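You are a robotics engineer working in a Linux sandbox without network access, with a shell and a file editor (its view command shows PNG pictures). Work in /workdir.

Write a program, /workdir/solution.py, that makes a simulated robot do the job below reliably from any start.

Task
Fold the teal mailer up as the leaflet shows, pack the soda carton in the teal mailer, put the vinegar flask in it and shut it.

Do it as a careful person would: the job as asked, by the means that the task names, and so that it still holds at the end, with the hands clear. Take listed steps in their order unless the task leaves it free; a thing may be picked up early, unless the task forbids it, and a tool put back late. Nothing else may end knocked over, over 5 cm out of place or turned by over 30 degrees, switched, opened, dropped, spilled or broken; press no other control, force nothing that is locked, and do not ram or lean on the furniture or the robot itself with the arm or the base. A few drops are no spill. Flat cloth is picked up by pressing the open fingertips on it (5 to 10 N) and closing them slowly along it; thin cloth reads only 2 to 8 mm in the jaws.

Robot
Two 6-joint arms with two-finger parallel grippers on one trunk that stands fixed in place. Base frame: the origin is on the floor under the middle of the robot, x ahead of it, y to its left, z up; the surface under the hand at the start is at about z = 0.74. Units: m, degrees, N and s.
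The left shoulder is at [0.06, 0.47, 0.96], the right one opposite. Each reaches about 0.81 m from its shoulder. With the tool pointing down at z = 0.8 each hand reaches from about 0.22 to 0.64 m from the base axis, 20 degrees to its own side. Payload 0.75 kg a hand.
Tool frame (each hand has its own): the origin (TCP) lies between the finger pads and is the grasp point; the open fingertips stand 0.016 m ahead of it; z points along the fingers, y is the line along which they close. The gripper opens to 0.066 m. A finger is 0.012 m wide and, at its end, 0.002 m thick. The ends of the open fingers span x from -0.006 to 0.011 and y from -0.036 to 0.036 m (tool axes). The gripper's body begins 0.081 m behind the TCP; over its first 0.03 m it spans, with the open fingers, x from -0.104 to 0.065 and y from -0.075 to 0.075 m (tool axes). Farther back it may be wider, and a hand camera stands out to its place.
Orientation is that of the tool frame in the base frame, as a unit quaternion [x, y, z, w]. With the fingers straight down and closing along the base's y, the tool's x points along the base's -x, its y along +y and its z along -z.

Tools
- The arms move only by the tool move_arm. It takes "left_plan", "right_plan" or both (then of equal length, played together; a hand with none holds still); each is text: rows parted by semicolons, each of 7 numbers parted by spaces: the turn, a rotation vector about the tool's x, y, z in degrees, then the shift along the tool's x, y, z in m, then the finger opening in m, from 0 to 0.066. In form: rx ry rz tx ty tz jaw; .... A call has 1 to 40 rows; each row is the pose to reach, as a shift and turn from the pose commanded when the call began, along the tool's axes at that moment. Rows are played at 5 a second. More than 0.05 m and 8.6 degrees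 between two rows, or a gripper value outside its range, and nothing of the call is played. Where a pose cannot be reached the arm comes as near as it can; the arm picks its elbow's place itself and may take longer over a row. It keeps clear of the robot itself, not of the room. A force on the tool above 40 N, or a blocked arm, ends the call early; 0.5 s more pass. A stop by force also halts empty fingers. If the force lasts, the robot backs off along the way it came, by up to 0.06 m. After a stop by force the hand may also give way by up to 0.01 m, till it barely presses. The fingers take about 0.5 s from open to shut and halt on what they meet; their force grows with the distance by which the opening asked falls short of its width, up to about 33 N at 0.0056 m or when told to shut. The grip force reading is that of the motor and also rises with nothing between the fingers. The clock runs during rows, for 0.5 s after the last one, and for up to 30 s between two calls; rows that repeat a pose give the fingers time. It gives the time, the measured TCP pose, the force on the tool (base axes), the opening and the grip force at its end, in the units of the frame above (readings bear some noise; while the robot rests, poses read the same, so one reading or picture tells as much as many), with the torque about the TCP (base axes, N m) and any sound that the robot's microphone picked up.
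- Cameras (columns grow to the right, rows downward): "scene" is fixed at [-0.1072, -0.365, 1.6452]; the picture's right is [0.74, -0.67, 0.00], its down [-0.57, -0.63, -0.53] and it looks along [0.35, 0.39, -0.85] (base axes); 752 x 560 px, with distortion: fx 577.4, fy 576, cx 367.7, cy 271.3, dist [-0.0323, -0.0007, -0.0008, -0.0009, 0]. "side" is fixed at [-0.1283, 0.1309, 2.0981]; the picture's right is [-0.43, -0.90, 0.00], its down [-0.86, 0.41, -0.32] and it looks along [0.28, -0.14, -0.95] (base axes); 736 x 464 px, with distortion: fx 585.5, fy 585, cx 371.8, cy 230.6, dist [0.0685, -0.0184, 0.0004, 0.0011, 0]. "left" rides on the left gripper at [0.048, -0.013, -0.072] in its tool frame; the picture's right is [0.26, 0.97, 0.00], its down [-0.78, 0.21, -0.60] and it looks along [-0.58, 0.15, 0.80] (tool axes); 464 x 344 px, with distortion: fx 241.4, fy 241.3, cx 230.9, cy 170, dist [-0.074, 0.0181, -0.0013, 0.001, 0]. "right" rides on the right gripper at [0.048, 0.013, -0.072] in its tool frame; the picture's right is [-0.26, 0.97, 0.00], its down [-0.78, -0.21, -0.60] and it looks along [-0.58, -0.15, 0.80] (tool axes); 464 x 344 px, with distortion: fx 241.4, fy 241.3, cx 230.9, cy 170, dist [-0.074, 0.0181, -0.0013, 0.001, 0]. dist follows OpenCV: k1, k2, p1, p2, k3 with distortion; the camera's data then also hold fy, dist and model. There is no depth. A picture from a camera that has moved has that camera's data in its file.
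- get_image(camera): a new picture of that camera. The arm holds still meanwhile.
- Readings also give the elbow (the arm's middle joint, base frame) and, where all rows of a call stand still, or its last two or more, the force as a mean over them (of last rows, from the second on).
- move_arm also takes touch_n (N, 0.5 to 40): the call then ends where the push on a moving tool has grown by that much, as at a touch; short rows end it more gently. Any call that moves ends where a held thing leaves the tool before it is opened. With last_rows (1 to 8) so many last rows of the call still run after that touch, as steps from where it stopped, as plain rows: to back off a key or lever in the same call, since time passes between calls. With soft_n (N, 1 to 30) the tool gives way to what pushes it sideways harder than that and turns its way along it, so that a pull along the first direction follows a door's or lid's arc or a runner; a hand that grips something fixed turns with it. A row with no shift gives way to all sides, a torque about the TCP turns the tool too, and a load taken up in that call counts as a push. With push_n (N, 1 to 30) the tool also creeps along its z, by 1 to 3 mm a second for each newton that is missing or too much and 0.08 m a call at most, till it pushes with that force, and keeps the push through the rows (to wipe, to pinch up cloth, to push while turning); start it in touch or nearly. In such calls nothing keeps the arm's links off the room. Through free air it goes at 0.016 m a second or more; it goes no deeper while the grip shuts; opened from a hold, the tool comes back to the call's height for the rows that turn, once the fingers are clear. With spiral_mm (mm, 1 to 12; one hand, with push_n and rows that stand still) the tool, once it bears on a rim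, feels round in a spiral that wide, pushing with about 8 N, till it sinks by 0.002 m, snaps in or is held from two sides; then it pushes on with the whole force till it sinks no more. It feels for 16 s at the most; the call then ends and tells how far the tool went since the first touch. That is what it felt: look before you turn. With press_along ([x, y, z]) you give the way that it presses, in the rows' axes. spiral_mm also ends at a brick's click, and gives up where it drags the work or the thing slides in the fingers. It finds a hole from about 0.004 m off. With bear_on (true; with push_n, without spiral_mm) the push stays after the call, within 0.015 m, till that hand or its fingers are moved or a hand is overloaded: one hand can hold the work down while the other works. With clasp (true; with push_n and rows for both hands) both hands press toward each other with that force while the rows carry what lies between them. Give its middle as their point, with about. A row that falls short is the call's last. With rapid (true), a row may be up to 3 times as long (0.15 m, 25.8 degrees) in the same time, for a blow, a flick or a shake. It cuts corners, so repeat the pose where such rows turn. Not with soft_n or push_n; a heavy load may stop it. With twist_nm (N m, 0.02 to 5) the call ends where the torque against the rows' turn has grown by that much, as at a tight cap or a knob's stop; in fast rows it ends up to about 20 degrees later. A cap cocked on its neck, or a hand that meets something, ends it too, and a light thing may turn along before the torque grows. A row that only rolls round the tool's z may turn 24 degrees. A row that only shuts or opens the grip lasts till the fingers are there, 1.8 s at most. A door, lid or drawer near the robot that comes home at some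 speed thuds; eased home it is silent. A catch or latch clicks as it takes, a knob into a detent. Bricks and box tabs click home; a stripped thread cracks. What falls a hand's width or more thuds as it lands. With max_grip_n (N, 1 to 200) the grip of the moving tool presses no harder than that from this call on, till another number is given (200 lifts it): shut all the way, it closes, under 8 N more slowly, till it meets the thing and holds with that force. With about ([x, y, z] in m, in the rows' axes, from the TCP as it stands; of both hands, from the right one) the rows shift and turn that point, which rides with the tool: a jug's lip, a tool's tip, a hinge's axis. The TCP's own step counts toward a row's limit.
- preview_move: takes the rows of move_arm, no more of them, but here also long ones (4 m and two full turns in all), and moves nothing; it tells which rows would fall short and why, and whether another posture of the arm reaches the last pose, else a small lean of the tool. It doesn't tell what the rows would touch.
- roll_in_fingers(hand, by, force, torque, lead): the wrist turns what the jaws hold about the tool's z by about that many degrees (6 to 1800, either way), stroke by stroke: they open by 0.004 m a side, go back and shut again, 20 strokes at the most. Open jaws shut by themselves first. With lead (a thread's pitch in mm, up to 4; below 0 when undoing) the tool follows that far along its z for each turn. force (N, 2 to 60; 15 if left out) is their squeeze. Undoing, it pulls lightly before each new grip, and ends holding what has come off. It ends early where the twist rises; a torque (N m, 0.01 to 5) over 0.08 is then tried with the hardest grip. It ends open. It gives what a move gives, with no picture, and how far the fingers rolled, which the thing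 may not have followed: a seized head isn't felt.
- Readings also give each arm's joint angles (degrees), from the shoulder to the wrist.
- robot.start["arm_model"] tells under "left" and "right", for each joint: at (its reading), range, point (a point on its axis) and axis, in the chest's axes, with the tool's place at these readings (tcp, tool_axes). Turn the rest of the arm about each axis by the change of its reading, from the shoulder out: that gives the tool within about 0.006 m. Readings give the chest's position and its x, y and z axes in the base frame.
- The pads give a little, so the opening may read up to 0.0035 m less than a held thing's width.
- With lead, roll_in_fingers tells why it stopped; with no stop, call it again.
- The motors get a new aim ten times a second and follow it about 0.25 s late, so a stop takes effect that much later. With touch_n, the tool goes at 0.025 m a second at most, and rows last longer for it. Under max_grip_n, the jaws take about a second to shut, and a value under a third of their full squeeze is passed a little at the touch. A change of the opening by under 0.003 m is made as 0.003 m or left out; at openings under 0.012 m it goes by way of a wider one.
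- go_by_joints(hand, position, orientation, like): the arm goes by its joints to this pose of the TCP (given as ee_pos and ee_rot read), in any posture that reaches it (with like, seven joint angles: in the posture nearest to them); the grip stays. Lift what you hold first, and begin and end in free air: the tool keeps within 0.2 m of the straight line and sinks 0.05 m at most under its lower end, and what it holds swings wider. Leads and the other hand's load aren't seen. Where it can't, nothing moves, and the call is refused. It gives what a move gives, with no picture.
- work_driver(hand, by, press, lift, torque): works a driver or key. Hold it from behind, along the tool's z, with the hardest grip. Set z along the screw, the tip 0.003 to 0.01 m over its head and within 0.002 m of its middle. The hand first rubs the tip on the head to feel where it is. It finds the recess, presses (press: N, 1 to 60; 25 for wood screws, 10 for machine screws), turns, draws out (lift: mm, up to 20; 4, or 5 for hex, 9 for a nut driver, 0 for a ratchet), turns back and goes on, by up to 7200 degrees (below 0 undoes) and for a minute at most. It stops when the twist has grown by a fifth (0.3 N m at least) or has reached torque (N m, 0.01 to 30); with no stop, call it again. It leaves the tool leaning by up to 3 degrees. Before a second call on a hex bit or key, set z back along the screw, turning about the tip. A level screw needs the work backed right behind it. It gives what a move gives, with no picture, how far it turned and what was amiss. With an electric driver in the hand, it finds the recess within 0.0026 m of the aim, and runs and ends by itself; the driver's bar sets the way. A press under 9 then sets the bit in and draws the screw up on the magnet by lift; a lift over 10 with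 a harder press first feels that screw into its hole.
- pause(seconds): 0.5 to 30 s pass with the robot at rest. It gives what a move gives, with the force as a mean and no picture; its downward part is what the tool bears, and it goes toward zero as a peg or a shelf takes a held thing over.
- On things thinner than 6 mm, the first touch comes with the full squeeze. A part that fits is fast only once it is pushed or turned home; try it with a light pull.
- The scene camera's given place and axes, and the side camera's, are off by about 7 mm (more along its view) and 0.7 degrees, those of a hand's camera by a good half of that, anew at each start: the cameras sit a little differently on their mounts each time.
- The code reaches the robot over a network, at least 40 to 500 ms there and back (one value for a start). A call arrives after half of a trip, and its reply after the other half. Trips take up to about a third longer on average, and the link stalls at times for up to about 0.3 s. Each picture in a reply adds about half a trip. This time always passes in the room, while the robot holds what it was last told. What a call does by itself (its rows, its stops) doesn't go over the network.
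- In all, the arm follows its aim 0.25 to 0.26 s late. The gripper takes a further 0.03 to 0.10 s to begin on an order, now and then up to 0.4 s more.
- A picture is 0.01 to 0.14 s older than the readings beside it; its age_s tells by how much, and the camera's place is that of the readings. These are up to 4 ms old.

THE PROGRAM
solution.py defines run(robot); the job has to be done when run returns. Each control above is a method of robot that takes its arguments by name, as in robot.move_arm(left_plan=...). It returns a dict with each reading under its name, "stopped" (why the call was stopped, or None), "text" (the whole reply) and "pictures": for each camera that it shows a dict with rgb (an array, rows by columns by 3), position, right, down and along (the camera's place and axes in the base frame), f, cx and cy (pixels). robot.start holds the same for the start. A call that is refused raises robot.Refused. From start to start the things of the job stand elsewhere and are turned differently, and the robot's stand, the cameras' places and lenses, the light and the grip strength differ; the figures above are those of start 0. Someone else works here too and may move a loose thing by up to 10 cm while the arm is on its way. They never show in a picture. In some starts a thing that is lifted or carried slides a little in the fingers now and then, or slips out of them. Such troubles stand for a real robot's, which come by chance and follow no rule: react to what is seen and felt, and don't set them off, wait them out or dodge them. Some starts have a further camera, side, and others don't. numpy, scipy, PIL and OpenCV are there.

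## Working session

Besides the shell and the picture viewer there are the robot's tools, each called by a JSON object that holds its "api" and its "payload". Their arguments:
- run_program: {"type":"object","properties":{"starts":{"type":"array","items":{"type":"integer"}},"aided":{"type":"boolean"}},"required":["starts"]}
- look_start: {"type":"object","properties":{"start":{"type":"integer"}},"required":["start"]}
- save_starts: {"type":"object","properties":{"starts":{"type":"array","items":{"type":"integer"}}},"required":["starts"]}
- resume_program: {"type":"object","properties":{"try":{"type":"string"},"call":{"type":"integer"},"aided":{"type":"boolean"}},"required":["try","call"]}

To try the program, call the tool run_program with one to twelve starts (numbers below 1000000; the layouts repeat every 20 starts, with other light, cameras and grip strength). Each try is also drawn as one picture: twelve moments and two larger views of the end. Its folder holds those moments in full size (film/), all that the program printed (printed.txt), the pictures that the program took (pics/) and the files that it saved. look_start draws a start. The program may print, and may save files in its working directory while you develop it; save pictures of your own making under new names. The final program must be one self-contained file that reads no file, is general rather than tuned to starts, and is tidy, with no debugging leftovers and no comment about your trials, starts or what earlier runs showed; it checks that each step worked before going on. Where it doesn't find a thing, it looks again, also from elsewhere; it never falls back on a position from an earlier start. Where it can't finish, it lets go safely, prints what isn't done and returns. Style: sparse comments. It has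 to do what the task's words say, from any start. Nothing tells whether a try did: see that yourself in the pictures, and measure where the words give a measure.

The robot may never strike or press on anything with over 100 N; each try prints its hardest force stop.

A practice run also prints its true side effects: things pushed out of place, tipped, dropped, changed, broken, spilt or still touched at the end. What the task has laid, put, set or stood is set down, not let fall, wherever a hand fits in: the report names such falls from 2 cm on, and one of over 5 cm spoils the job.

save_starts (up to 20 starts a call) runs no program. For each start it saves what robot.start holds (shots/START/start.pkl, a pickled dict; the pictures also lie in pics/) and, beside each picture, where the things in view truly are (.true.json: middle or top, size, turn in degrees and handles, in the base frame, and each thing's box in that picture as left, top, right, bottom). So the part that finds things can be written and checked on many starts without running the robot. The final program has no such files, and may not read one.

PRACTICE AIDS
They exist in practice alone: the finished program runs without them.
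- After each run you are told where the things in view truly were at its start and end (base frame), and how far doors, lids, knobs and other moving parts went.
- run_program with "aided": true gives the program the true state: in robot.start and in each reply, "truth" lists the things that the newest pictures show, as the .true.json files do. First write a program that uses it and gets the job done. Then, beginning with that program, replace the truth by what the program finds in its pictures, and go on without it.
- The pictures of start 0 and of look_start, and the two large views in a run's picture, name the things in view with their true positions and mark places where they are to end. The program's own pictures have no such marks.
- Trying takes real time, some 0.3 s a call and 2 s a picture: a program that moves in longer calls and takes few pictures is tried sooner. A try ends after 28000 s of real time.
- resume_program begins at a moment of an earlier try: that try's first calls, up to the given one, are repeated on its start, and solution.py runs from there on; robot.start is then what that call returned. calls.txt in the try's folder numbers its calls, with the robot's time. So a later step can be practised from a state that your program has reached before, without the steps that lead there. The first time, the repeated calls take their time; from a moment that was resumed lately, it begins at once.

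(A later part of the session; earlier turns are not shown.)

```bash
cd /workdir; cat dev/steps.py
```

```text
def require(condition, trouble):
    if not condition:
        raise Failed(trouble)


class Folder:
    """The hand movements that fold the mailer. Places are in mm, given for the left hand and mirrored for the right."""

    def __init__(self, rig, box):
        self.rig, self.box = rig, box

    def aim(self, arm, place, facing, lean=(0, 0), jaw=0.0, force=(0, 0, 0)):
        mirror = np.array([1, arm.side, 1])
        return self.box.aim(mirror * place, arm.side * facing, mirror[:2] * lean, jaw, mirror * force)

    def go(self, arm, *aims, **options):
        self.rig.move({arm: aims}, **options)

    def reach(self, arm, aim, height=80):
        self.go(arm, *arm.over(aim, self.box.at(0, 0, height)[2]))
        arm.learn()

    def grip(self, arm, width, force=200):
        self.go(arm, arm.aim.but(jaw=0), max_grip_n=force)
        require(-2.4 < arm.width * 1000 - width < 4, f'the {arm.name} hand missed its hold')

    def take(self, arm, grip, width=3, back=45, height=80):
        self.reach(arm, grip.shifted(-grip.R[:, 2] * back / 1000), height)
        self.go(arm, grip, speed=0.06)
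        self.grip(arm, width)

    def bear(self, arm, newtons):
        self.go(arm, arm.aim.but(force=-newtons * Z), yielding=True)

    def let_go(self, arm, jaw=0.0, back=40):
        loose = arm.aim.shifted(0)
        self.go(arm, loose, loose.but(jaw=jaw / 1000), loose.but(jaw=jaw / 1000), max_grip_n=200, yielding=True)
        self.go(arm, arm.aim.shifted(-loose.R[:, 2] * back / 1000), speed=0.08)
        arm.learn()

    def pin(self, arm, x, y, lean=(0, 24), facing=180, jaw=0.0, newtons=18):
        down = self.aim(arm, (x, y, 3), facing, lean, jaw)
        self.reach(arm, down.shifted(mm(0, 0, 15)))
        self.go(arm, down, down.but(force=-newtons * Z), speed=0.03)

    def pry(self, arm):
        """Presses a pad against the back ear's edge and lifts it by friction, so that its crease takes a set."""
        def aim(degrees, push=0.0, press=0.0, gap=0.0):
            (y, z), against = polar(53, degrees), np.array([0, *polar(1, 0.7 * degrees)])
            pad = self.aim(arm, (78, 90 + y + gap, z), 180, (0, 8), 45, -push * against - press * Z)
            return pad.but(p=pad.p + pad.R[:, 1] * np.sign(pad.R[2, 1]) * pad.jaw / 2)

        first = max(0.0, self.box.angles['back ear', arm.side] - 3)
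        press = 2 if first < 2 else 0
        self.reach(arm, aim(first, gap=9).shifted(mm(0, 0, 15)))
        self.go(arm, aim(first, gap=9), aim(first, 0, press, gap=9), aim(first, 0, press), *[aim(first, 8.5, press)] * 2, speed=0.03)
        self.go(arm, *(aim(degrees, 7) for degrees in np.linspace(first + 10, 65, 5)), speed=0.035)
        self.box.angles['back ear', arm.side] = 31
        self.go(arm, aim(65), aim(65, gap=12).shifted(mm(0, 0, 20)), speed=0.06)

    def back_ear(self, arm):
        def aim(degrees, radius):
            y, z = polar(radius, degrees)
            return self.aim(arm, (82, 90 + y, 1.5 + z), 180, (0, 30))

        self.reach(arm, aim(30, 78))
        self.box.angles['back ear', arm.side] = 170
        self.go(arm, aim(3, 62), *(aim(degrees, 38) for degrees in np.linspace(6, 166, 9)), speed=0.06)
        self.box.angles['back ear', arm.side] = 88
        self.go(arm, aim(135, 40), aim(100, 42), aim(60, 50), aim(55, 80), speed=0.08)

    def crank(self, holds, angles, place=None):
        """Brings the mailer to these crease angles, and squarely to the place, by the panels that the hands hold."""
        box, ways = self.box, {arm: [] for arm in holds}
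        start = box.folded({})
        for part in np.linspace(0, 1, 2 + int(max(abs(angles[key] - start.angles[key]) for key in angles) / 12))[1:]:
            box.angles.update({key: start.angles[key] * (1 - part) + angles[key] * part for key in angles})
            if place is not None:
                box.p[:2], box.yaw = start.p[:2] + (place - start.p[:2]) * part, start.yaw * (1 - part)
            for arm, panel in holds.items():
                ways[arm].append(start.carried(arm.aim, panel, box))
        self.rig.move(ways, speed=0.06, yielding=True)
        require(all(arm.width > 0.0006 for arm in holds), 'the mailer slipped from the fingers')

    def take_back(self, arm):
        ear = 'back ear', arm.side
        square = self.box.folded({ear: 90, 'back': 0})
        self.take(arm, square.carried(self.aim(arm, (82, 90, 24), 180, (18, 0), 30), ear, self.box))

    def take_front(self, arm):
        standing = self.box.folded({'base': 0, 'front': 90})
        tilt = self.box.angles['base'] - 8
        held = self.box.folded({'base': tilt, 'back': self.box.angles['back'] - 8, 'front': 69 - tilt})
        grip = standing.carried(self.aim(arm, (-56.5, 45, 31.5), 90, jaw=66), 'front', held)
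        self.reach(arm, grip.shifted(mm(-32, 0, 45)), 130)
        self.go(arm, grip, speed=0.06)
        self.box.angles.update(held.angles)
        self.go(arm, grip.but(jaw=0.03), grip.but(jaw=0.015), grip.but(jaw=0), grip.but(jaw=0), yielding=True)
        require(arm.width > 0.0006, f'the {arm.name} hand missed the front wall')

    def front_wall(self, arm):
        def aim(degrees, radius, push=0.0):
            x, z = polar(1, degrees)
            return self.aim(arm, (-56.5 - radius * x, 64, 1.5 + radius * z), 15, (-4, 13), 0, (push * z, 0, push * x))

        self.reach(arm, aim(45, 85))
        self.go(arm, aim(25, 60), aim(45, 47), aim(70, 44), aim(95, 44, 3), speed=0.05)
        self.box.angles['front'] = 145
        self.go(arm, aim(120, 45, 5), aim(138, 46, 9), speed=0.05)
        self.rig.wait(8)
        self.box.angles.update({'front': 87, ('front ear', 1): -10, ('front ear', -1): -10})
        self.go(arm, aim(110, 50), aim(60, 55), aim(60, 80), speed=0.08)

    def front_ear(self, arm):
        """One finger stays outside the wall while the other sweeps the ear round, till both squeeze it flat."""
        def aim(degrees, jaw, z=30):
            x, y = np.array([-61, 64]) + polar(jaw / 2, degrees)
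            return self.aim(arm, (x, y, z), 90 + degrees, (-degrees / 25, 22), jaw)

        self.reach(arm, aim(95, 66).shifted(self.box.R @ mm(-25, 0, 0)))
        self.go(arm, aim(90, 66), aim(70, 64), aim(50, 55), speed=0.05, yielding=True)
        self.go(arm, aim(30, 46), aim(12, 36), aim(0, 28), speed=0.05, yielding=True)
        self.box.angles['front ear', arm.side] = 168
        self.go(arm, aim(0, 18), aim(0, 9), aim(0, 9), speed=0.05, yielding=True)
        self.box.angles['front ear', arm.side] = 90
        self.go(arm, aim(0, 28), aim(25, 46), aim(45, 62), aim(45, 62, 75), speed=0.06, yielding=True)

    def hold_front(self, arm, y=0, lean=0):
        standing = self.box.folded({'front': 90})
        self.take(arm, standing.carried(self.aim(arm, (-56.5, y, 39), 90, (0, lean), 30), 'front', self.box))

    def heel_over(self, arm):
        """With the far side flap pinned, tips the mailer onto it and back, which leaves that flap raised."""
        level, crease = arm.aim, self.box.at(0, -93 * arm.side, 1.5)

        def aim(degrees):
            R = turn(self.box.R[:, 0], arm.side * degrees)
            return level.but(p=crease + R @ (level.p - crease), R=R @ level.R)

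        self.box.angles['outer', -arm.side] = 18
        self.go(arm, *map(aim, (11, 22, 33, 44, 44, 32, 20)), speed=0.06, yielding=True)
        self.let_go(arm.other, 0, 80)
        self.go(arm, aim(10), level, speed=0.06, yielding=True)

    def hold_back(self, arm):
        """Stands the back wall up by its ear and keeps the mailer pressed down by it."""
        ear, box = ('back ear', arm.side), self.box
        held, first = box.folded({ear: 90, 'back': 87}), box.folded({ear: 80})
        self.take(arm, held.carried(self.aim(arm, (26, 90, 16), 0, (-30, 0), 40), ear, first), back=50)
        box.angles.update(first.angles)
        self.crank({arm: ear}, {ear: 90, 'back': 87})
        self.bear(arm, 12)

    def at_wall(self, arm, y, z, lean=0, jaw=0.0, facing=0, force=(0, 0, 0)):
        """A pose at the side wall, by the inner fingertip's place."""
        across, down = polar(jaw / 2, lean)
        return self.aim(arm, (-19, y + across, z - down), facing, (-6, lean), jaw, force)

    def expect(self, arm, *angles):
        self.box.angles.update({(name, arm.side): angle for name, angle in zip(WALL, angles)})

    def on_flap(self, arm, radius, degrees, lean, facing=0):
        """The inner fingertip pushes the side flap, which has turned so far about the wall's top; the outer one backs the wall."""
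        (c, s), push = polar(1, degrees), 85 / radius
        y = 93 - radius * s + 2 * c
        return self.at_wall(arm, y, 60.5 + radius * c + 2 * s, lean, 109 - y, facing, (0, -push * c, -push * s))

    def sweep_wall(self, arm):
        """Stands the side flap up against the ears and bends it over them, slowly, so that only its first crease gives."""
        aim, push = partial(self.at_wall, arm), partial(self.on_flap, arm)

        def arc(radius, degrees, lean, facing):
            y, z = polar(radius, degrees)
            return aim(93 + y, 1.5 + z, lean, 0, facing)

        if self.box.angles['top', arm.side] < 20:
            way = [aim(228, 12, 35, 0, 75), aim(212, 9, 38, 0, 75), arc(112, 12, 38, 72), arc(105, 26, 38, 65),
                   arc(102, 42, 35, 50), arc(100, 60, 30, 30), arc(100, 78, 22, 12), arc(98, 96, 15, 0)]
            bend = [push(26, 12, 24, 6), push(22, 40, 24, 6), push(20, 65, 22, 4)]
        else:
            way, bend = [aim(175, 76, 28, 66, 40), aim(110, 72, 28, 66, 25), aim(45, 74, 26, 62, 8)], []
        self.reach(arm, way[0], 125)
        self.expect(arm, 90, 84, 60)
        self.go(arm, *way, speed=0.05, yielding=True)
        self.go(arm, *bend, push(18, 90, 18), push(18, 112, 15), speed=0.009, yielding=True)

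    def roll_wall(self, arm):
        aim = partial(self.at_wall, arm)
        self.go(arm, self.on_flap(arm, 27, 125, 12), aim(64, 35, 8, 35), aim(68, 22, 3, 30), aim(70, 12, 0, 27),
                speed=0.03, yielding=True)
        self.rig.wait(6)
        self.expect(arm, 90, 81, 98)

    def seat(self, arm):
        """A hard pinch brings the tabs over their slots; a light one, drawn down the wall, lets them sink in."""
        aim = partial(self.at_wall, arm)
        self.go(arm, aim(76, 12, 0, 19), aim(84, 12, 0, 11), aim(89.5, 12), aim(89.5, 12), speed=0.04, yielding=True)
        for _ in range(3):
            if arm.width > 0.0098:
                self.go(arm, aim(91, 15), aim(89.5, 12), yielding=True)
        self.go(arm, arm.aim, *[aim(85.2, 12, 0, 8.6)] * 6, aim(85.2, 6, 0, 8.6, force=-16 * Z), speed=0.0015, yielding=True)
        self.let_go(arm, 24, 65)

    def hold_side(self, arm):
        self.take(arm, self.aim(arm, (-15, 89.5, 35), 0, (-8, 0), 36), 10, 40)
        self.bear(arm, 6)

    def lean_lid(self, arm):
        def aim(degrees):
            z, x = polar(75, degrees)
            return self.aim(arm, (51 + x, 50, 60 + z), 0, (-35, 0))

        self.reach(arm, aim(-20))
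        self.box.angles['lid'] = -36
        self.go(arm, aim(0), aim(18), aim(36), speed=0.06)
        self.box.angles['lid'] = -9
        self.go(arm, aim(-20))

    def hold_tuck(self, arm):
        standing = self.box.folded({'back': 90, 'lid': 0, 'tuck': 0})
        self.take(arm, standing.carried(self.aim(arm, (56.5, 45, 190), 90, (0, 27), 44), 'tuck', self.box), 3, 50, 200)

    def wing(self, arm):
        """One finger stays behind the lid while the other sweeps the wing round and flat against it."""
        standing = self.box.folded({'back': 90, 'lid': 0})

        def aim(degrees, radius, push=0.0, behind=8):
            y, x = polar(1, degrees)
            jaw = max(0.0, radius * x + behind)
            place = 56.5 - radius * x + jaw / 2, 82 + radius * y, 124
            return standing.carried(self.aim(arm, place, 270, (0, 56), jaw, (-push * y, -push * x, 0)), 'lid', self.box)

        self.reach(arm, aim(-15, 80), 120)
        self.go(arm, aim(-30, 48), aim(0, 40, 3), aim(25, 42, 3), aim(50, 42, 2.5), aim(75, 40, 2), aim(100, 37, 2), speed=0.05)
        self.box.angles['wing', arm.side] = 170
        self.go(arm, aim(125, 34, 1.5, 3), aim(150, 32, 1, 2), *[aim(168, 30, 0, 2)] * 8, speed=0.05, yielding=True)
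        self.box.angles['wing', arm.side] = 96
        self.go(arm, aim(140, 34), aim(105, 34), aim(70, 42), aim(35, 70), speed=0.08, yielding=True)

    def steady(self, arm, y):
        """Both fingertips bear on top of a side wall."""
        down = self.aim(arm, (-9, y, 64), 270, (0, 45), 60)
        self.reach(arm, down.shifted(mm(0, 15 * arm.side, 15)), 100)
        self.go(arm, down.shifted(mm(0, 0, 6)), down, down.but(force=-18 * Z), speed=0.03)

    def reopen(self, arm):
        """Pushes a half-shut lid back by the tuck flap's edge, so far that it stays upright."""
        def aim(lid, gap=0):
            x, z = np.add(polar(110.5, 90 + lid), polar(53, 90 + lid + angles['tuck']))
            return self.aim(arm, (47 + x - gap, 25, 36 + z), 90, (-5, 25))

        angles = self.box.angles
        self.reach(arm, aim(angles['lid'], 20), 160)
        way = [aim(lid) for lid in np.linspace(angles['lid'], -42, 7)]
        angles['lid'] = -5
        self.go(arm, *way, aim(-5, 20), speed=0.06)

    def tuck_in(self, arm):
        """Astride the lid's ridge, one fingertip steers the tuck flap inside the front wall; the other presses the lid home."""
        def astride(lid, tuck, lean=0, push=0.0, radius=38):
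            ridge = np.add((56.5, 60), polar(110.5, 90 + lid))
            front = ridge + polar(radius, 90 + lid + tuck) + polar(1.5, lid + tuck)
            across, out = np.array(polar(1, -lean)), np.array(polar(1, lid))
            jaw = np.clip(((ridge - front) @ out + 2.5) / (across @ out), 46, 66)
            x, z = front + across * jaw / 2
            return self.aim(arm, (x, 0, z + 1.4), 90, (lean, 20), jaw, (push * out[1], 0, -push * out[0]))

        def on_lid(radius, lid, push):
            z, x = polar(radius, lid)
            return self.aim(arm, (28 - x, 0, 54 + z), 90, (-18, 20), 60, -push * Z)

        angles = self.box.angles
        first = astride(angles['lid'] + angles['back'] - 90, angles['tuck'])
        self.reach(arm, first.shifted(mm(0, 0, 25)), 225)
        angles.update(lid=65, tuck=109)
        self.go(arm, first, astride(0, 70, 0, 2), astride(10, 82, 0, 3), astride(25, 88, 0, 3.5), astride(38, 96, 0, 3.5),
                astride(47, 109, -4, 3.3), astride(54, 111, -10, 3.2), astride(60, 111, -15, 3), astride(66, 108, -18, 3),
                astride(74, 104, -18, 3, 30), speed=0.03, yielding=True)
        angles.update(lid=91, tuck=88)
        self.go(arm, on_lid(72, 69, 2), on_lid(85, 76, 3), on_lid(88, 84, 3), on_lid(88, 90, 3), on_lid(88, 91, 8), speed=0.03)
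        self.rig.wait(6)
        self.let_go(arm, 60, 110)
```

```bash
cd /workdir; cat dev/job.py
```

```text
WORK = np.array([0.365, 0.0])
LOOKOUTS = ((0, 190, 190), 100, (0, 15)), ((-40, 130, 260), 140, (-10, 0)), ((80, 170, 230), 70, (0, 20))
SURVEYS = (((250, 330, 220), 180, (10, 0)), ((400, 480, 220), 90, (0, 0)), ((500, 260, 220), 60, (-20, 0)),
           ((240, 160, 240), 160, (0, 0)))
GAUGE_POSES = (((120, 130, 120), 10, (-5, 25)), ((80, 140, 70), 0, (-30, 0)), ((100, 160, 80), 80, (15, 25)),
               ((-20, 150, 110), 100, (-10, 20)), ((-10, 150, 70), 125, (-15, 0)), ((-20, 120, 70), 175, (0, 5)),
               ((30, 110, 110), 200, (15, 30)), ((60, 130, 120), 265, (0, 50)), ((-40, 120, 90), 240, (0, 35)))


class Job(Folder):
    """The stages of the job. Each begins and ends with both hands free, and can be begun again."""

    def __init__(self, rig):
        super().__init__(rig, Mailer([0.33, 0.0, 0.745]))
        self.carton, self.flask = carton(), flask()
        self.latched, self.flat_place, self.before = set(), WORK, {}

    def stages(self):
        left, right = self.rig.left, self.rig.right
        return {
            'find the mailer': self.gauge,
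            'fold the left back ear': partial(self.fold_back_ear, left),
            'fold the right back ear': partial(self.fold_back_ear, right),
            'raise the back and front walls': partial(self.raise_walls, left),
            'fold the front wall and its left ear': partial(self.fold_front, left),
            'roll in the left wall': partial(self.roll_side, left, self.hold_back),
            'fold the right front ear': partial(self.fold_last_ear, right),
            'roll in the right wall': partial(self.roll_side, right, self.hold_side),
            'pack the soda carton': partial(self.pack, self.carton, 30),
            'put the vinegar flask in': partial(self.pack, self.flask, -34),
            'fold the left wing': partial(self.fold_wing, left),
            'fold the right wing': partial(self.fold_wing, right),
            'shut the mailer': partial(self.shut, left),
        }

    def views(self, aims, height=100, margin=5):
        self.rig.move({arm: arm.over(aim, self.box.at(0, 0, height)[2]) + [aim] for arm, aim in aims.items()})
        views = []
        for arm in aims:
            arm.learn()
            view = View(arm, self.rig.picture(arm))
            ahead = [part for part in hand_parts(arm.other) if ((part - view.p) @ view.R[:, 2]).min() > 0.01]
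            view.hide(hand_parts(arm)[:2] + ahead, margin)
            views.append(view)
        return views

    def look(self, *arms, away=170):
        """Brings what is known of the mailer up to date, from beside it."""
        arms, angles = arms or (self.rig.left, self.rig.right), self.box.angles
        views = self.views({arm: self.aim(arm, (-20, away, 115), 92 + 8 * arm.side * (1 - len(arms)), (-10, 20), 66) for arm in arms})
        fixed = {(name, side) for name in LATCHED for side in self.latched}
        doubts = {name: 4.0 for name in PANELS if name not in fixed and (angles[name] or name == 'lid' and angles['back'])}
        groups = [[name] for name in PANELS if name[0] not in WALL] + [[(name, side) for name in WALL] for side in (1, -1)]
        unsure = [[{name: angles[name] + (self.before[name] - angles[name]) * part for name in group}
                   for part in np.linspace(0, 1, 2 + int(change / 22))[1:]]
                  for group in groups if group[0] not in fixed and (change := abs(angles[group[0]] - self.before[group[0]])) > 8]
        fit = track(views, self.box, doubts, unsure)
        if not self.latched and angles['back'] > 15 and agreement(views, fit)[1] < 0.85:
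            tipped = self.box.folded({'base': 0 if angles['base'] else angles['back']})
            fit = max(fit, track(views, tipped, {**doubts, 'base': 4.0}, unsure), key=partial(merit, views))
        due, share = agreement(views, fit)
        require(due > 40 and share > 0.55, 'the mailer does not look as it should')
        self.box.p, self.box.yaw = fit.p, fit.yaw
        angles.update(fit.angles, base=fit.angles['base'] if fit.angles['base'] > 15 else 0)

    def level(self):
        """Looks with both hands free. The lid's weight tips the mailer backward unless the back wall is steep enough."""
        arm, angles = self.rig.left, self.box.angles
        self.look()
        if angles['front'] > 42 and (angles['base'] or angles['back'] < 38):
            angles['base'] = 0
            self.pin(arm.other, -10, 180, newtons=6)
            if angles['back'] < 38:
                self.look(arm)
                self.hold_back(arm)
                self.rig.wait(4)
                self.bear(arm, 0)
                self.crank({arm: ('back ear', arm.side)}, {'back': 46})
                self.let_go(arm, 30, 50)
            self.let_go(arm.other)
            self.look()
            require(not angles['base'], 'the mailer does not stay level')

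    def park(self, arm):
        self.reach(arm, self.aim(arm, (0, 300, 130), 100, (0, 10), 66))

    def stand_back(self):
        """Lets go of whatever the hands hold and lifts them clear."""
        for arm in self.rig.arms.values():
            arm.aim = Aim(*arm.tip(), arm.aim.jaw)
            with suppress(Failed):
                self.let_go(arm, min(66, arm.width * 1000 + 20) if arm.width > 0.0006 else 0, 55)

    def gauge(self):
        """Finds the flat blank, and measures each hand's errors on it."""
        arms = self.rig.arms.values()
        for pose in LOOKOUTS:
            views = self.views({arm: self.aim(arm, *pose, 66) for arm in arms}, margin=18)
            found = search(views, self.box, 0.21)
            if overlap(views, found) > 3000:
                break
        else:
            raise Failed('no teal mailer is in sight')
        self.box.p[:2] = np.clip(found.p[:2], (0.3, -0.07), (0.35, 0.07))
        views = [view for pose in GAUGE_POSES for view in self.views({arm: self.aim(arm, *pose, 66) for arm in arms}, 60, 18)]
        self.box = calibrate(views, found)
        for arm in arms:
            arm.aim = Aim(*arm.tip(), OPEN)
        require(agreement(views, self.box)[1] > 0.62, 'the pictures of the blank do not agree')
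        self.flat_place = np.array([np.clip(self.box.p[0] + 0.01, 0.3, 0.345), WORK[1]])

    def prepare(self):
        """Makes sure that the mailer lies where the hands have room, with nothing in the way of its flaps."""
        self.level()
        if len(self.latched) < 2:
            self.locate(self.carton, self.flask)
            for item in (self.carton, self.flask):
                x, y, _ = np.abs(item.outline()).T
                if np.any(y < np.where(x < WORK[0] + 0.075, 0.27, 0.22)):
                    self.shift(item, self.put_aside)
        if self.box.angles['lid'] < 15:
            self.centre(WORK if self.box.angles['front'] > 42 else self.flat_place)

    def centre(self, place):
        """Slides the mailer to where the hands have room, if it is not there."""
        off = lambda: max(np.linalg.norm(self.box.p[:2] - place) / 0.025, abs(self.box.yaw) / 6)
        if off() > 1:
            arm = self.rig.left if self.box.p[1] > 0 else self.rig.right
            self.park(arm.other)
            if self.box.angles['front'] > 42:
                self.hold_front(arm)
                self.crank({arm: 'front'}, {'base': 0}, place)
                self.let_go(arm, 30, 45)
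            else:
                self.pin(arm, 0, 20, (0, 10), 90, 66, 7)
                self.crank({arm: 'base'}, {'base': 0}, place)
                self.let_go(arm, 66)
            self.level()
            require(off() < 1.3, 'the mailer did not slide into place')

    def fold_back_ear(self, arm):
        ear, angles = ('back ear', arm.side), self.box.angles
        self.pin(arm.other, 42, 15)
        self.look(arm)
        for _ in range(6):
            if angles[ear] > 76:
                break
            (self.pry if angles[ear] < 22 else self.back_ear)(arm)
            self.look(arm)
        self.let_go(arm.other)
        require(angles[ear] > 72, 'the ear does not stay up')

    def raise_walls(self, arm):
        other, angles = arm.other, self.box.angles
        ear = 'back ear', other.side
        if angles['front'] < 42:
            self.take_back(other)
            if angles['back'] < 25:
                ears = {arm: ('back ear', arm.side), other: ear}
                self.take_back(arm)
                self.crank(ears, {'back': 55}, WORK)
                self.crank(ears, {'back': 78})
                self.rig.wait(3)
                self.crank(ears, {'back': 55})
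                self.crank(ears, {'back': 35}, self.flat_place)
                self.let_go(arm, 30, 55)
                self.look(arm)
            self.crank({other: ear}, {'base': min(angles['back'] - 2, 33)}, self.flat_place)
            self.take_front(arm)
            self.let_go(other, 30, 55)
            self.reach(other, self.aim(other, (0, 190, 140), 100, (-5, 20), 66), 100)
            self.crank({arm: 'front'}, {'base': 0, 'front': 88, 'back': 35}, WORK)
            self.crank({arm: 'front'}, {'front': 120}, WORK)
            self.crank({arm: 'front'}, {'front': 75})
            self.let_go(arm, 40, 45)
            angles['front'] = 57
            self.look()
        require(angles['front'] > 42 and angles['back'] > 22, 'the walls do not stay up')

    def fold_front(self, arm):
        ear, angles = ('front ear', arm.side), self.box.angles
        self.pin(arm.other, 20, 32, (-1.5, 20))
        self.look(arm)
        if angles['front'] < 80 and angles[ear] < 20:
            self.front_wall(arm)
            self.look(arm)
            require(angles['front'] > 80, 'the front wall does not stand')
        self.fold_front_ear(arm)
        self.let_go(arm.other, 0, 80)

    def fold_front_ear(self, arm):
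        ear, angles = ('front ear', arm.side), self.box.angles
        if angles[ear] < 78:
            self.front_ear(arm)
            self.look(arm)
        require(angles[ear] > 78, 'the ear does not stay in')

    def fold_last_ear(self, arm):
        self.hold_side(arm.other)
        if self.box.angles['lid'] > -6:
            self.lean_lid(arm)
        self.look(arm)
        self.fold_front_ear(arm)
        self.let_go(arm.other, 30, 50)

    def roll_side(self, arm, hold):
        outer, rig = ('outer', arm.side), self.rig
        if self.box.angles[outer] < 9:
            self.park(arm)
            self.hold_front(arm.other, 38, 38)
            self.crank({arm.other: 'front'}, {'base': 0}, WORK - (0, 0.02 * arm.side))
            self.look(arm, away=200)
            self.pin(arm, -10, 180, newtons=12)
            self.heel_over(arm.other)
            self.crank({arm.other: 'front'}, {'base': 0}, WORK)
            self.let_go(arm.other, 30, 45)
            self.level()
            require(self.box.angles[outer] > 9, 'the side flap does not stay up')
        if rig.clicks < 2:
            hold(arm.other)
            self.look(arm)
            if not self.latched:
                self.crank({arm.other: ('back ear', -arm.side)}, {'back': 84})
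            self.sweep_wall(arm)
            self.roll_wall(arm)
            self.seat(arm)
            if rig.clicks < 2:
                self.park(arm)
                self.steady(arm, 84)
                self.let_go(arm, 60, 20)
            self.let_go(arm.other, 30, 60)
        require(rig.clicks >= 2, 'the tabs did not click home')
        self.latched.add(arm.side)
        self.box.angles.update({(name, arm.side): angle for name, angle in LATCHED.items()}, back=88)

    def on_bench(self, arm, place, facing=0, lean=(-8, 0), jaw=0.0):
        """A pose like those of aim, but measured from the robot rather than from the mailer."""
        return Folder(self.rig, Mailer(self.box.p * Z)).aim(arm, place, facing, lean, jaw)

    def spot(self, views, item):
        score, x = max((find(view, item, self.box.p[2] + 0.001) for view in views), key=lambda found: found[0])
        if score > item.least_likeness:
            item.p, item.yaw = x[:3], x[3]
        return score > item.least_likeness

    def locate(self, *items):
        for pose in SURVEYS:
            views = self.views({arm: self.on_bench(arm, *pose, 66) for arm in self.rig.arms.values()})
            items = [item for item in items if not self.spot(views, item)]
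            if not items:
                return
        raise Failed(f'the {items[0].name} is not in sight')

    def within(self, points, x, y):
        return bool(np.all(np.abs((points - self.box.at(2, 0, 0)) @ self.box.R)[..., :2] < mm(x, y)))

    def grasp(self, arm, item):
        """The hold across the item's width that suits the wrist and keeps the hand off the robot's base."""
        x, y, _ = item.p
        least = 75 if x < 0.32 else 14 - math.degrees(math.atan2(0.47 - arm.side * y, x - 0.06))
        facing = arm.side * ((arm.side * item.yaw - least) % 180 + least)
        away = np.clip(250 * (0.285 - x), 0, 14) * -math.sin(math.radians(facing))
        return Aim(item.p + mm(0, 0, 6), turn(Z, facing) @ upright(0, (-8, away)), OPEN)

    def pick(self, arm, item):
        for _ in range(5):
            grip, before = self.grasp(arm, item), item.p
            views = self.views({arm: grip.shifted(mm(0, 0, 75) + grip.R[:, 0] * 0.012)})
            require(self.spot(views, item), f'the {item.name} is no longer there')
            if np.linalg.norm(item.p - before) < 0.012:
                break
        grip = self.grasp(arm, item)
        self.go(arm, *arm.swing(arm.aim, grip.shifted(mm(0, 0, 60))), speed=0.06)
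        self.go(arm, grip, speed=0.025, touch_n=12)
        self.grip(arm, item.width, 10)
        self.go(arm, arm.aim.shifted(mm(0, 0, 14)), speed=0.06)

    def shift(self, item, put):
        """Picks the item up, turns it lengthwise clear of the mailer, and puts it. It is never let go in the air."""
        arm = self.rig.left if item.p[1] > self.box.p[1] else self.rig.right
        self.park(arm.other)
        self.pick(arm, item)
        try:
            if not self.within(item.p, 60, 90):
                turned = self.on_bench(arm, (380, 300, 20))
                self.go(arm, *arm.swing(arm.aim, arm.aim.but(p=turned.p)), *arm.swing(arm.aim.but(p=turned.p), turned))
            put(arm, item)
        except Failed:
            if arm.width > item.width / 2000 and arm.aim.jaw == 0:
                self.put_aside(arm, item, 95)
            raise

    def set_down(self, arm, item, aim):
        self.go(arm, aim.shifted(Z * (arm.aim.p[2] - aim.p[2] - 0.008)), speed=0.06)
        with suppress(Failed):
            self.go(arm, aim, speed=0.025, touch_n=8)
        require(arm.tip()[0][2] < aim.p[2] + 0.016 and arm.width > item.width / 2000, f'the {item.name} did not go down')
        self.go(arm, aim.but(jaw=(item.width + 7) / 1000), max_grip_n=200)
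        self.go(arm, arm.aim.shifted(mm(-8, 0, 80)), speed=0.08)

    def put_aside(self, arm, item, height=20):
        aside = self.on_bench(arm, (495, 280, 7))
        self.reach(arm, aside.shifted(mm(0, 0, 13)), height)
        self.set_down(arm, item, aside)

    def put_in(self, y, arm, item):
        def place(x, z):
            return self.aim(arm, (x, y * arm.side, z), 0, (-8, 0))

        self.look(arm.other)
        self.reach(arm, place(-14, 90), 90)
        self.look(arm.other)
        held = np.r_[arm.tip()[0] - mm(0, 0, 7), self.box.yaw]
        score = partial(likeness, *self.views({arm: arm.aim}, 0), item)
        x = climb(score, max((held + (slide / 1000, 0, -sag / 1000, yaw) for slide in range(-18, 19, 2)
                              for sag in (0, 4, 8) for yaw in (0, 180)), key=score), (0.002, 0.002, 0.002, 2))
        self.set_down(arm, item, place(2 + 1000 * (held - x)[0], 10))

    def pack(self, item, y):
        def packed():
            return self.within(item.outline(), 55, 77) and abs((item.p - self.box.p) @ self.box.R[:, 1] - y / 1000) < 0.018

        self.locate(item)
        if not packed():
            self.shift(item, partial(self.put_in, y))
            self.look()
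            arm = self.rig.left if y > 0 else self.rig.right
            views = self.views({arm: self.aim(arm, (-8, abs(y), 110), 0, (-12, 0), 66)})
            require(self.spot(views, item) and packed(), f'the {item.name} does not lie well in the mailer')

    def fold_wing(self, arm):
        wing, angles = ('wing', arm.side), self.box.angles
        if angles[wing] < 86:
            self.hold_tuck(arm.other)
            self.bear(arm.other, 6)
            self.look(arm, away=200)
            self.wing(arm)
            self.let_go(arm.other, 30, 45)
            self.look(away=200)
        require(angles[wing] > 86, 'the wing does not stay in')

    def shut(self, arm):
        angles = self.box.angles
        if angles['lid'] < 86:
            self.steady(arm.other, 87)
            if angles['lid'] > 15:
                self.reopen(arm)
            self.look(arm)
            if angles['tuck'] < 42:
                self.hold_tuck(arm)
                self.crank({arm: 'tuck'}, {'tuck': 100, 'lid': -17})
                self.rig.wait(3)
                self.crank({arm: 'tuck'}, {'tuck': 52, 'lid': -7})
                self.let_go(arm, 30, 45)
            self.tuck_in(arm)
            self.let_go(arm.other, 60)
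            self.look()
        require(angles['lid'] >= 86, 'the lid does not stay shut')


def run(robot):
    job = Job(Rig(robot))
    stages = job.stages()
    for done, (name, stage) in enumerate(stages.items()):
        job.before, job.rig.clicks = dict(job.box.angles), 0
        for attempt in range(4):
            try:
                if done:
                    job.prepare()
                stage()
                break
            except Failed as trouble:
                print(f'Trying to {name}: {trouble}.')
                job.stand_back()
        else:
            print('Not done: ' + ', '.join(list(stages)[done:]) + '.')
            return
    print('The mailer is folded, packed and shut.')
```

```bash
cd /workdir; cat dev/devlib.py dev/extra.py dev/mk.sh dev/x.sh dev/sum.sh dev/log.sh dev/dry.sh dev/head.py
```

```text
# ---------------- dev only
import sys, pickle, os, glob, traceback, time
from scipy.optimize import least_squares
np.set_printoptions(precision=1, suppress=True, linewidth=200)
_LOG = []; _print = print
def print(*a, **k):
    if not _LOG: _LOG.append(open('log.txt', 'w'))
    _LOG[0].write(' '.join(str(x) for x in a) + '\n'); _LOG[0].flush()
    if str(a[0])[:6] in ('Trying', 'Not do', 'The ma', 'CRASH '): _print(str(a[0])[:160])
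KEYS = {'teal mailer': ('base', (0, 0)), 'teal mailer front wall': ('front', (-56.5, 0)), 'teal mailer back wall': ('back', (56.5, 0)), 'teal mailer lid': ('lid', (115, 0)), 'teal mailer tuck flap': ('tuck', (225.5, 0))}
for _n, _s in SIDES.items():
    for _a, _b, _x, _y in [('front ear', 'front ear', -87, 90), ('back ear', 'back ear', 87, 90), ('lid wing', 'wing', 169, 82), ('outer wall', 'outer', 0, 93), ('wall top', 'top', 0, 152), ('inner wall', 'inner', 0, 159)]:
        KEYS[f'teal mailer {_n} {_a}'] = ((_b, _s), (_x, _y * _s))
def nm(n): return n.upper()[:5] if isinstance(n, str) else 'LR'[n[1] < 0] + ''.join(w[0] for w in n[0].split())
PLAYED = {}; _rows = Arm.rows
def _nrows(self, aims): PLAYED[self.name] = aims; return _rows(self, aims)
Arm.rows = _nrows
class Spy:
    def __init__(self, robot):
        self.robot = robot; self.n = 0; self.job = None; self.hist = []; self.truth = {}; self.shown = {}; self.stage = 0
        self.Refused = getattr(robot, 'Refused', KeyError)
        self.start = robot.start; self.fake = getattr(robot, 'fake', 0) == 1
        self.true = Mailer([0.34, 0, 0.749]); self.note(self.start)
    def note(self, r):
        T = r.get('truth') or []
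        for t in T:
            self.truth[t['name']] = t
            if t['name'] in KEYS and 'now' in t: self.true.angles[KEYS[t['name']][0]] = t['now']
        T = [t for t in T if t['name'] in KEYS]
        if len(T) < 3: return
        b = self.true
        def res(x):
            b.p[:2], b.yaw = x[:2], x[2]; F = b.frames()
            return np.ravel([(F[KEYS[t['name']][0]][0] @ mm(*KEYS[t['name']][1], 0) + F[KEYS[t['name']][0]][1] - t.get('pivot', t['centre']))[:2] for t in T]) * 1000
        res(least_squares(res, [*b.p[:2], b.yaw], loss='soft_l1', x_scale=[.001, .001, 1], max_nfev=6).x)
    def tline(self, r):
        if not self.truth: return '-'
        now = {nm(KEYS[t['name']][0]): '%d' % round(t['now']) for t in r.get('truth') or [] if 'now' in t}
        for t in r.get('truth') or []:
            if t['name'] == 'teal mailer': now['tilt'] = '%d' % t['tilt']
            if 'mailer' not in t['name'] and 'board' not in t['name'] and 'centre' in t: now[t['name'].split()[-1]] = '%s/%d/%d' % (','.join('%d' % (round(v * 500) * 2) for v in t['centre']), t.get('yaw', 0), t.get('tilt', 0))
        now['box'] = '%.0f,%.0f,%.1f' % (*(self.true.p[:2] * 1000), round(self.true.yaw * 2) / 2)
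        out = ' '.join(f'{k} {v}' for k, v in now.items() if self.shown.get(k, '0') != v); self.shown.update(now)
        return out
    def __getattr__(self, name):
        def call(**kw):
            self.save()
            try: r = getattr(self.robot, name)(**kw)
            finally: self.n += 1
            self.note(r); job = self.job
            where = [t.name for t in traceback.extract_stack()[:-1] if t.name not in ('move', 'go', 'wait', 'picture', 'views', 'logged', '<listcomp>')][-1][:10]
            if name == 'get_image':
                t = self.tline(r)
                if t and t != '-': print(self.n, 'pic', t)
                if r: pickle.dump(dict(r, last={k: v for k, v in job.rig.reply.items() if k != 'pictures'}, state=self.state(), where=where), open('p%03d.pkl' % self.n, 'wb'))
            elif 'time' in r:
                for a in job.rig.arms.values():
                    a.read(r)
                    if a.name + '_plan' in kw:
                        p, R = a.tip(); aim = PLAYED[a.name][-1]
                        f = lambda v: ','.join('%.0f' % x for x in v).replace('-0', '0')
                        print(self.n, where, a.name[0], f((aim.p - job.box.p) @ job.box.R * 1000), 'e', f((p - aim.p) * 1000), 'F', f(r[a.name + '_wrist_force']), 'w %.1f/%.0f' % (a.width * 1000, r[a.name + '_gripper_force']), '|', self.tline(r))
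            for k, v in r.items():
                if not re.match('(left|right)(_| joints)|chest|truth|pictures|text|time|taken|stopped in|stops so', k) and v is not None: print(self.n, '  !!', k, ':', v)
            self.hist.append([self.n, name, {k: v for k, v in r.items() if k != 'pictures'}, None])
            return r
        return call
    def save(self):
        if self.hist and self.hist[-1][3] is None: self.hist[-1][3] = pickle.dumps(self.state())
    def state(self):
        plain = lambda v: ('Aim', vars(v)) if isinstance(v, Aim) else v; j = self.job
        return dict(arms={n: {k: plain(v) for k, v in vars(a).items() if k != 'other'} for n, a in j.rig.arms.items()}, truth=self.truth, box=vars(j.box), true=vars(self.true), stage=self.stage,
                    job={k: v for k, v in vars(j).items() if k not in ('rig', 'box', 'carton', 'flask') and not callable(v)}, items=[vars(j.carton), vars(j.flask)], clicks=j.rig.clicks,
                    reply={k: v for k, v in j.rig.reply.items() if k != 'pictures'})
    def restore(self, run, start, call):
        H = pickle.load(open('/workdir/runs/%03d_start%d/hist.pkl' % (run, start), 'rb'))
        st = pickle.loads([h for h in H if h[0] == call][0][3]); self.start = pickle.load(open('/workdir/shots/0/start.pkl', 'rb'))
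        j = self.job = _Job(Rig(self)); self.n = call; self.truth = st['truth']; self.stage = st['stage']
        vars(j.box).update(st['box']); vars(self.true).update(st['true']); vars(j).update(st['job']); j.rig.reply = st['reply']; j.rig.clicks = st['clicks']
        for it, d in zip((j.carton, j.flask), st['items']): it.p, it.yaw = d['p'], d['yaw']
        for n, d in st['arms'].items():
            for k, v in d.items(): setattr(j.rig.arms[n], k, Aim(**v[1]) if isinstance(v, tuple) and isinstance(v[0], str) else v)
class Stop(Exception): pass
_Job, _run, _track, _calibrate = Job, run, track, calibrate
def run(robot):
    global Job, track, calibrate
    spy = Spy(robot)
    if RESUME: spy.restore(*RESUME)
    else: spy.job = _Job(Rig(spy))
    job = spy.job; first = spy.stage
    def logged(k, name, stage):
        if k < first: return
        spy.stage = k; spy.save(); print('==', k, name, 'after call', spy.n, 't', job.rig.reply['time'])
        if k > LAST: raise Stop
        stage()
    job.stages = lambda: {name: partial(logged, k, name, stage) for k, (name, stage) in enumerate(_Job.stages(job).items())}
    Job = lambda rig: job
    def track(views, box, *a):
        t = time.process_time(); fit = _track(views, box, *a); T = spy.true if spy.truth else box
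        print(spy.n, 'LOOK', ''.join(v.arm.name[0] for v in views if v), '%.0f,%.0f,%.1f' % (*fit.p[:2] * 1000, fit.yaw), 'err %.1f,%.1f,%.1f' % (*(fit.p - T.p)[:2] * 1000, fit.yaw - T.yaw), 'ag %d %.2f' % agreement(views, fit),
              *(f'{nm(n)} {fit.angles[n]:.0f}({T.angles[n]:.0f})' for n in PANELS if abs(fit.angles[n] - T.angles[n]) > 2.5 or any(n in s[0] for s in a[-1])), '%.0fs' % (time.process_time() - t))
        return fit
    def calibrate(views, box):
        fit = _calibrate(views, box)
        print(spy.n, 'CAL', fit.p * 1000, 'err', (fit.p - spy.true.p) * 1000, '%.1f' % fit.yaw, 'ag %d %.2f' % agreement(views, fit), 'min %.2f' % min(agreement([v], fit)[1] for v in views), *(f'{np.degrees(a.zero)} {a.mount[:3] * 1000}' for a in job.rig.arms.values()))
        return fit
    if 'patch' in globals(): patch(job, spy)
    try: experiment(job, spy) if 'experiment' in globals() else _run(spy)
    except Stop: pass
    except Exception:
        print('CRASH ' + ' / '.join(traceback.format_exc().splitlines()[-1:] + [f'{t.name}:{t.lineno}' for t in traceback.extract_tb(sys.exc_info()[2])][::-1]))
        if spy.fake: raise
    spy.save(); pickle.dump(spy.hist, open('hist.pkl', 'wb'))
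_spot = _Job.spot
def spot(self, views, item):
    ok = _spot(self, views, item); spy = self.rig.robot; t = spy.truth.get(item.name)
    if ok: print(spy.n, 'SPOT', item.name[:4], '%.0f,%.0f,%.0f' % (*item.p[:2] * 1000, item.yaw), 'like %.2f' % max(likeness(v, item, np.r_[item.p, item.yaw]) for v in views), 'err %.0f,%.0f,%.0f' % (*(item.p - t['centre'])[:2] * 1000, (item.yaw - t['yaw'] + 90) % 180 - 90) if t else '')
    else: print(spy.n, 'SPOT', item.name[:4], 'none')
    return ok
_Job.spot = spot
# usage: sh dev/mk.sh [LAST_STAGE] [RUN START CALL]   -> dev build of solution.py
cd /workdir; (cat dev/motion.py dev/model.py dev/vision.py dev/steps.py dev/job.py dev/devlib.py dev/extra.py; echo "LAST = ${1:-99}"; if [ -n "$2" ]; then echo "RESUME = ($2, $3, $4)"; else echo "RESUME = None"; fi) > solution.py; python3 -m py_compile solution.py
# usage: sh dev/x.sh RUN START CALL <body   (body of experiment(self, spy); L, R = arms)
cd /workdir; sh dev/mk.sh 99 $1 $2 $3
(echo "def experiment(self, spy):"; echo "    L, R, rig, box = self.rig.left, self.rig.right, self.rig, self.box"; sed 's/^/    /') >> solution.py; python3 -m py_compile solution.py
# summary of a run's starts: calibration, troubles, end state
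cd /workdir; for d in runs/$(printf %03d $1)_*; do echo "## $d grip $(grep -o ' w [0-3]\.[0-9]/[0-9]*' $d/log.txt | sed 's,.*/,,' | sort -n | tail -1) calls $(tail -1 $d/calls.txt | cut -d' ' -f1,2) $(grep -m1 CAL $d/log.txt | grep -o 'err.*min ....')"; awk '/^[0-9]/{n=$1} /^Trying|^Not done|^CRASH/{sub(/Trying to /,""); sub(/a move ended early: stopped in/,""); print " ", n, substr($0,1,110)}' $d/log.txt; done
# usage: log.sh RUN START FROM TO [width] ; HIDE=regex drops lines
cd /workdir; awk -v a=$3 -v b=$4 '/^[0-9]/{n=$1} n>=a && n<=b' runs/$(printf %03d $1)_start$2/log.txt | sed -E "s,(board${NOITEM:+|carton|flask}) [^ ]+ ?,,g" | grep -v "${HIDE:-| $}" | grep -v 'pic [a-z]* $' | cut -c1-${5:-130}
cd /workdir; python3 dev/dry.py ${1:-9} 2>&1 | grep -v "${ALL:-^[0-9]* [a-z_]* . f[+-]-[a-zA-Z ]* -\?[0-9]\(; . f[+-]-[a-zA-Z ]* -\?[0-9]\)*$}" | grep -v "^  " | tail -${2:-40}
def experiment(rig, spy):
    B, A, box = rig.left, rig.right, spy.box
    f = Folder(rig, box)
    def look(*arms):
        for a in arms: spy.get_image(camera=getattr(a, 'name', a))
        spy.sync()
    def view(arm, y=150):
        f.reach(arm, f.aim(arm, (-20, y, 110), 100, (-10, 20), 66), 100); look(arm)
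    def stepwise(step, *args):
        go, reach = f.go, f.reach
        f.reach = lambda arm, aim, h=80: go(arm, *arm.over(aim, box.at(0, 0, h)[2]))
        f.go = lambda arm, *a, **k: [go(arm, x, **k) for x in a]
        step(*args); f.go, f.reach = go, reach
    ear = 'back ear', A.side
```

{"api": "resume_program", "payload": {"try": "054_start3", "call": 412, "aided": true}}

```text
start 3: the program ran to its end; ended at 1176 s after 53 calls; force stops 0; side effects: none; picture: runs/055_start3/film.png
truly, at the start (base frame, m): teal mailer middle [0.342, 0.08, 0.75], turned -90.0 degrees; soda carton middle [0.439, 0.368, 0.764], turned 65.0 degrees; teal mailer inside top [0.346, 0.08, 0.752], turned -90.0 degrees; vinegar flask middle [0.309, -0.242, 0.761], turned 150.0 degrees; teal mailer left back ear middle [0.427, 0.195, 0.75], turned to 0.0 degrees (shut 90.0, open 0.0); teal mailer left inner wall middle [0.342, 0.268, 0.75], turned to -0.0 degrees (shut 90.0, open 0.0); teal mailer left wall top middle [0.342, 0.236, 0.75], turned to -0.0 degrees (shut 90.0, open 0.0); teal mailer left lid wing middle [0.513, 0.184, 0.75], turned to 0.0 degrees (shut 90.0, open 0.0); teal mailer left outer wall middle [0.342, 0.203, 0.75], turned to 0.0 degrees (shut 90.0, open 0.0); teal mailer right front ear middle [0.257, -0.035, 0.75], turned to -0.0 degrees (shut 90.0, open 0.0); teal mailer right wall top middle [0.342, -0.076, 0.75], turned to -0.0 degrees (shut 90.0, open 0.0); teal mailer right outer wall middle [0.342, -0.043, 0.75], turned to 0.0 degrees (shut 90.0, open 0.0); teal mailer right inner wall middle [0.342, -0.108, 0.75], turned to -0.0 degrees (shut 90.0, open 0.0); teal mailer left front ear middle [0.257, 0.195, 0.75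], turned to -0.0 degrees (shut 90.0, open 0.0); teal mailer back wall middle [0.428, 0.08, 0.75], turned to -0.0 degrees (shut 90.0, open 0.0); teal mailer lid middle [0.512, 0.08, 0.75], turned to -0.0 degrees (shut 90.0, open 0.0)
truly, at the end (base frame, m): teal mailer middle [0.373, 0.007, 0.75], turned -96.0 degrees; soda carton middle [0.385, 0.038, 0.767], turned -6.0 degrees; vinegar flask middle [0.37, -0.029, 0.764], turned -6.0 degrees; teal mailer left wall top middle [0.383, 0.096, 0.81], turned to 81.4 degrees (shut 90.0, open 0.0); teal mailer right wall top middle [0.363, -0.083, 0.81], turned to 80.9 degrees (shut 90.0, open 0.0); teal mailer left outer wall middle [0.383, 0.1, 0.78], turned to 89.6 degrees (shut 90.0, open 0.0); teal mailer left front ear middle [0.351, 0.1, 0.779], turned to 89.5 degrees (shut 90.0, open 0.0); teal mailer right outer wall middle [0.362, -0.086, 0.78], turned to 89.6 degrees (shut 90.0, open 0.0); teal mailer left inner wall middle [0.383, 0.092, 0.782], turned to 97.8 degrees (shut 90.0, open 0.0); teal mailer right front ear middle [0.331, -0.079, 0.779], turned to 89.5 degrees (shut 90.0, open 0.0); teal mailer left lid wing middle [0.383, 0.087, 0.786], turned to 92.5 degrees (shut 90.0, open 0.0); teal mailer right inner wall middle [0.363, -0.079, 0.782], turned to 98.3 degrees (shut 90.0, open 0.0); teal mailer right lid wing middle [0.365, -0.074, 0.786], turned to 93.7 degrees (shut 90.0, open 0.0); teal mailer left back ear middle [0.414, 0.093, 0.778], turned to 89.5 degrees (shut 90.0, open 0.0); teal mailer right back ear middle [0.394, -0.086, 0.778], turned to 89.5 degrees (shut 90.0, open 0.0); cleaning kit board middle [0.42, 0.08, 0.744], turned -90.0 degrees
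truly, parts that move: teal mailer left back ear turns from 90 (shut) to 0 (open) degrees: 0 at the start, 0 to 168.3 on the way, 89.5 at the end; teal mailer left inner wall turns from 90 (shut) to 0 (open) degrees: -0 at the start, -0 to 109.7 on the way, 97.8 at the end; teal mailer left wall top turns from 90 (shut) to 0 (open) degrees: -0 at the start, -0.2 to 97.9 on the way, 81.4 at the end; teal mailer left lid wing turns from 90 (shut) to 0 (open) degrees: 0 at the start, -0.3 to 169.6 on the way, 92.5 at the end; teal mailer left outer wall turns from 90 (shut) to 0 (open) degrees: 0 at the start, -0.4 to 90.3 on the way, 89.6 at the end; teal mailer right front ear turns from 90 (shut) to 0 (open) degrees: -0 at the start, -22.1 to 170.5 on the way, 89.5 at the end; teal mailer right wall top turns from 90 (shut) to 0 (open) degrees: -0 at the start, -0.1 to 98.2 on the way, 80.9 at the end; teal mailer right outer wall turns from 90 (shut) to 0 (open) degrees: 0 at the start, -2.6 to 90.4 on the way, 89.6 at the end
The mailer is folded, packed and shut.
```

```bash
cd /workdir; ls runs | tail -4; NOITEM=1 sh dev/log.sh 55 3 412 470 150
```

```text
054_start3
054_start4
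054_start7
055_start3
413 look l -20,170,115 e 0,0,-2 F -8,4,1 w 63.5/0 | Lw 92 Lt 81 Rw 94 Rt 81 Lo 90 Lfe 90 Ro 90 Li 98 Rfe 90 Ri 98 Lbe 90 Rbe 90 box 373,6,-6.5
415 LOOK lr 371,5,-6.8 err -1.6,-0.6,-0.2 ag 500 0.67 LID 53(65) TUCK 51(49) Lw 96(92) Lt 84(81) Rw 100(94) Rt 84(81) 1s
418 LOOK lr 371,5,-6.7 err -1.8,-0.7,-0.1 ag 477 0.71 LID 53(65) TUCK 51(49) Lw 96(92) Lt 84(81) Rw 100(94) Rt 84(81) 1s
421 LOOK lr 371,5,-6.7 err -1.8,-0.7,-0.2 ag 510 0.65 LID 53(65) TUCK 51(49) Lw 96(92) Lt 84(81) Rw 100(94) Rt 84(81) 1s
424 LOOK lr 371,5,-6.8 err -1.8,-0.6,-0.2 ag 501 0.67 LID 53(65) TUCK 51(49) Lw 96(92) Lt 84(81) Rw 100(94) Rt 84(81) 1s
427 LOOK lr 371,5,-6.8 err -1.7,-0.7,-0.2 ag 493 0.69 LID 53(65) TUCK 51(49) Lw 96(92) Lt 84(81) Rw 100(94) Rt 84(81) 1s
430 LOOK lr 371,5,-6.8 err -1.8,-0.7,-0.2 ag 494 0.68 LID 53(65) TUCK 51(49) Lw 96(92) Lt 84(81) Rw 100(94) Rt 84(81) 2s
433 LOOK lr 371,5,-6.8 err -1.7,-0.4,-0.2 ag 504 0.68 LID 53(65) TUCK 52(49) Lw 96(92) Lt 84(81) Rw 100(94) Rt 84(81) 1s
436 LOOK lr 371,5,-6.7 err -1.8,-0.5,-0.1 ag 491 0.68 LID 53(65) TUCK 52(49) Lw 96(92) Lt 84(81) Rw 100(94) Rt 84(81) 1s
439 LOOK lr 371,5,-6.8 err -1.8,-0.5,-0.3 ag 518 0.66 LID 53(65) TUCK 52(49) Lw 96(92) Lt 84(81) Rw 100(94) Rt 84(81) 2s
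442 LOOK lr 371,5,-6.6 err -1.9,-0.6,-0.1 ag 495 0.69 LID 53(65) TUCK 52(49) Lw 96(92) Lt 84(81) Rw 100(94) Rt 84(81) 1s
445 LOOK lr 371,5,-6.8 err -1.9,-0.6,-0.3 ag 496 0.68 LID 53(65) TUCK 52(49) Lw 96(92) Lt 84(81) Rw 100(94) Rt 84(81) 1s
448 LOOK lr 371,5,-6.6 err -1.8,-0.5,-0.1 ag 493 0.70 LID 53(65) TUCK 52(49) Lw 96(92) Lt 84(81) Rw 100(94) Rt 84(81) 2s
== 12 shut the mailer after call 448 t 1108.2
449 reach r -7,-102,79 e -1,-1,3 F 1,0,4 w 59.8/0 | LID 54 TUCK 50
450 steady r -9,-87,64 e -1,0,-1 F -5,-6,18 w 59.8/0 | FRONT 91 BACK 90
452 reopen l -2,25,183 e -3,-3,2 F 10,-10,0 w 0.0/25 | TUCK 51 LID -5 BACK 89
454 LOOK l 372,5,-6.0 err -0.5,-1.6,0.4 ag 166 0.99 LID -3(-5) Lw 96(92) Lt 84(81) Rw 101(94) Rt 84(81) 1s
456 tuck_in l -25,0,71 e 4,1,2 F 0,-3,6 w 57.0/2 | TUCK 108 LID 71 BACK 90 
457 tuck_in l -60,0,52 e 0,3,-1 F 2,0,7 w 60.5/1 | FRONT 89 TUCK 88 LID 92 box 372,6,-6.5
459 let_go l -60,0,52 e 0,3,-1 F 0,3,4 w 60.1/1 | LID 91 box 372,7,-6.5
460 let_go l -93,37,151 e 0,-2,2 F 5,-9,-2 w 59.8/0 | BACK 91 box 373,6,-6.5
461 let_go r -11,-86,64 e 0,0,0 F -2,-2,2 w 59.8/0 | FRONT 90 box 373,7,-6.5
465 LOOK lr 371,6,-6.5 err -1.7,-1.0,-0.1 ag 319 0.99 LID 91(91) TUCK 88(88) Lw 96(92) Lt 84(81) Rw 101(94) Rt 84(81) 2s
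The mailer is folded, packed and shut.
```

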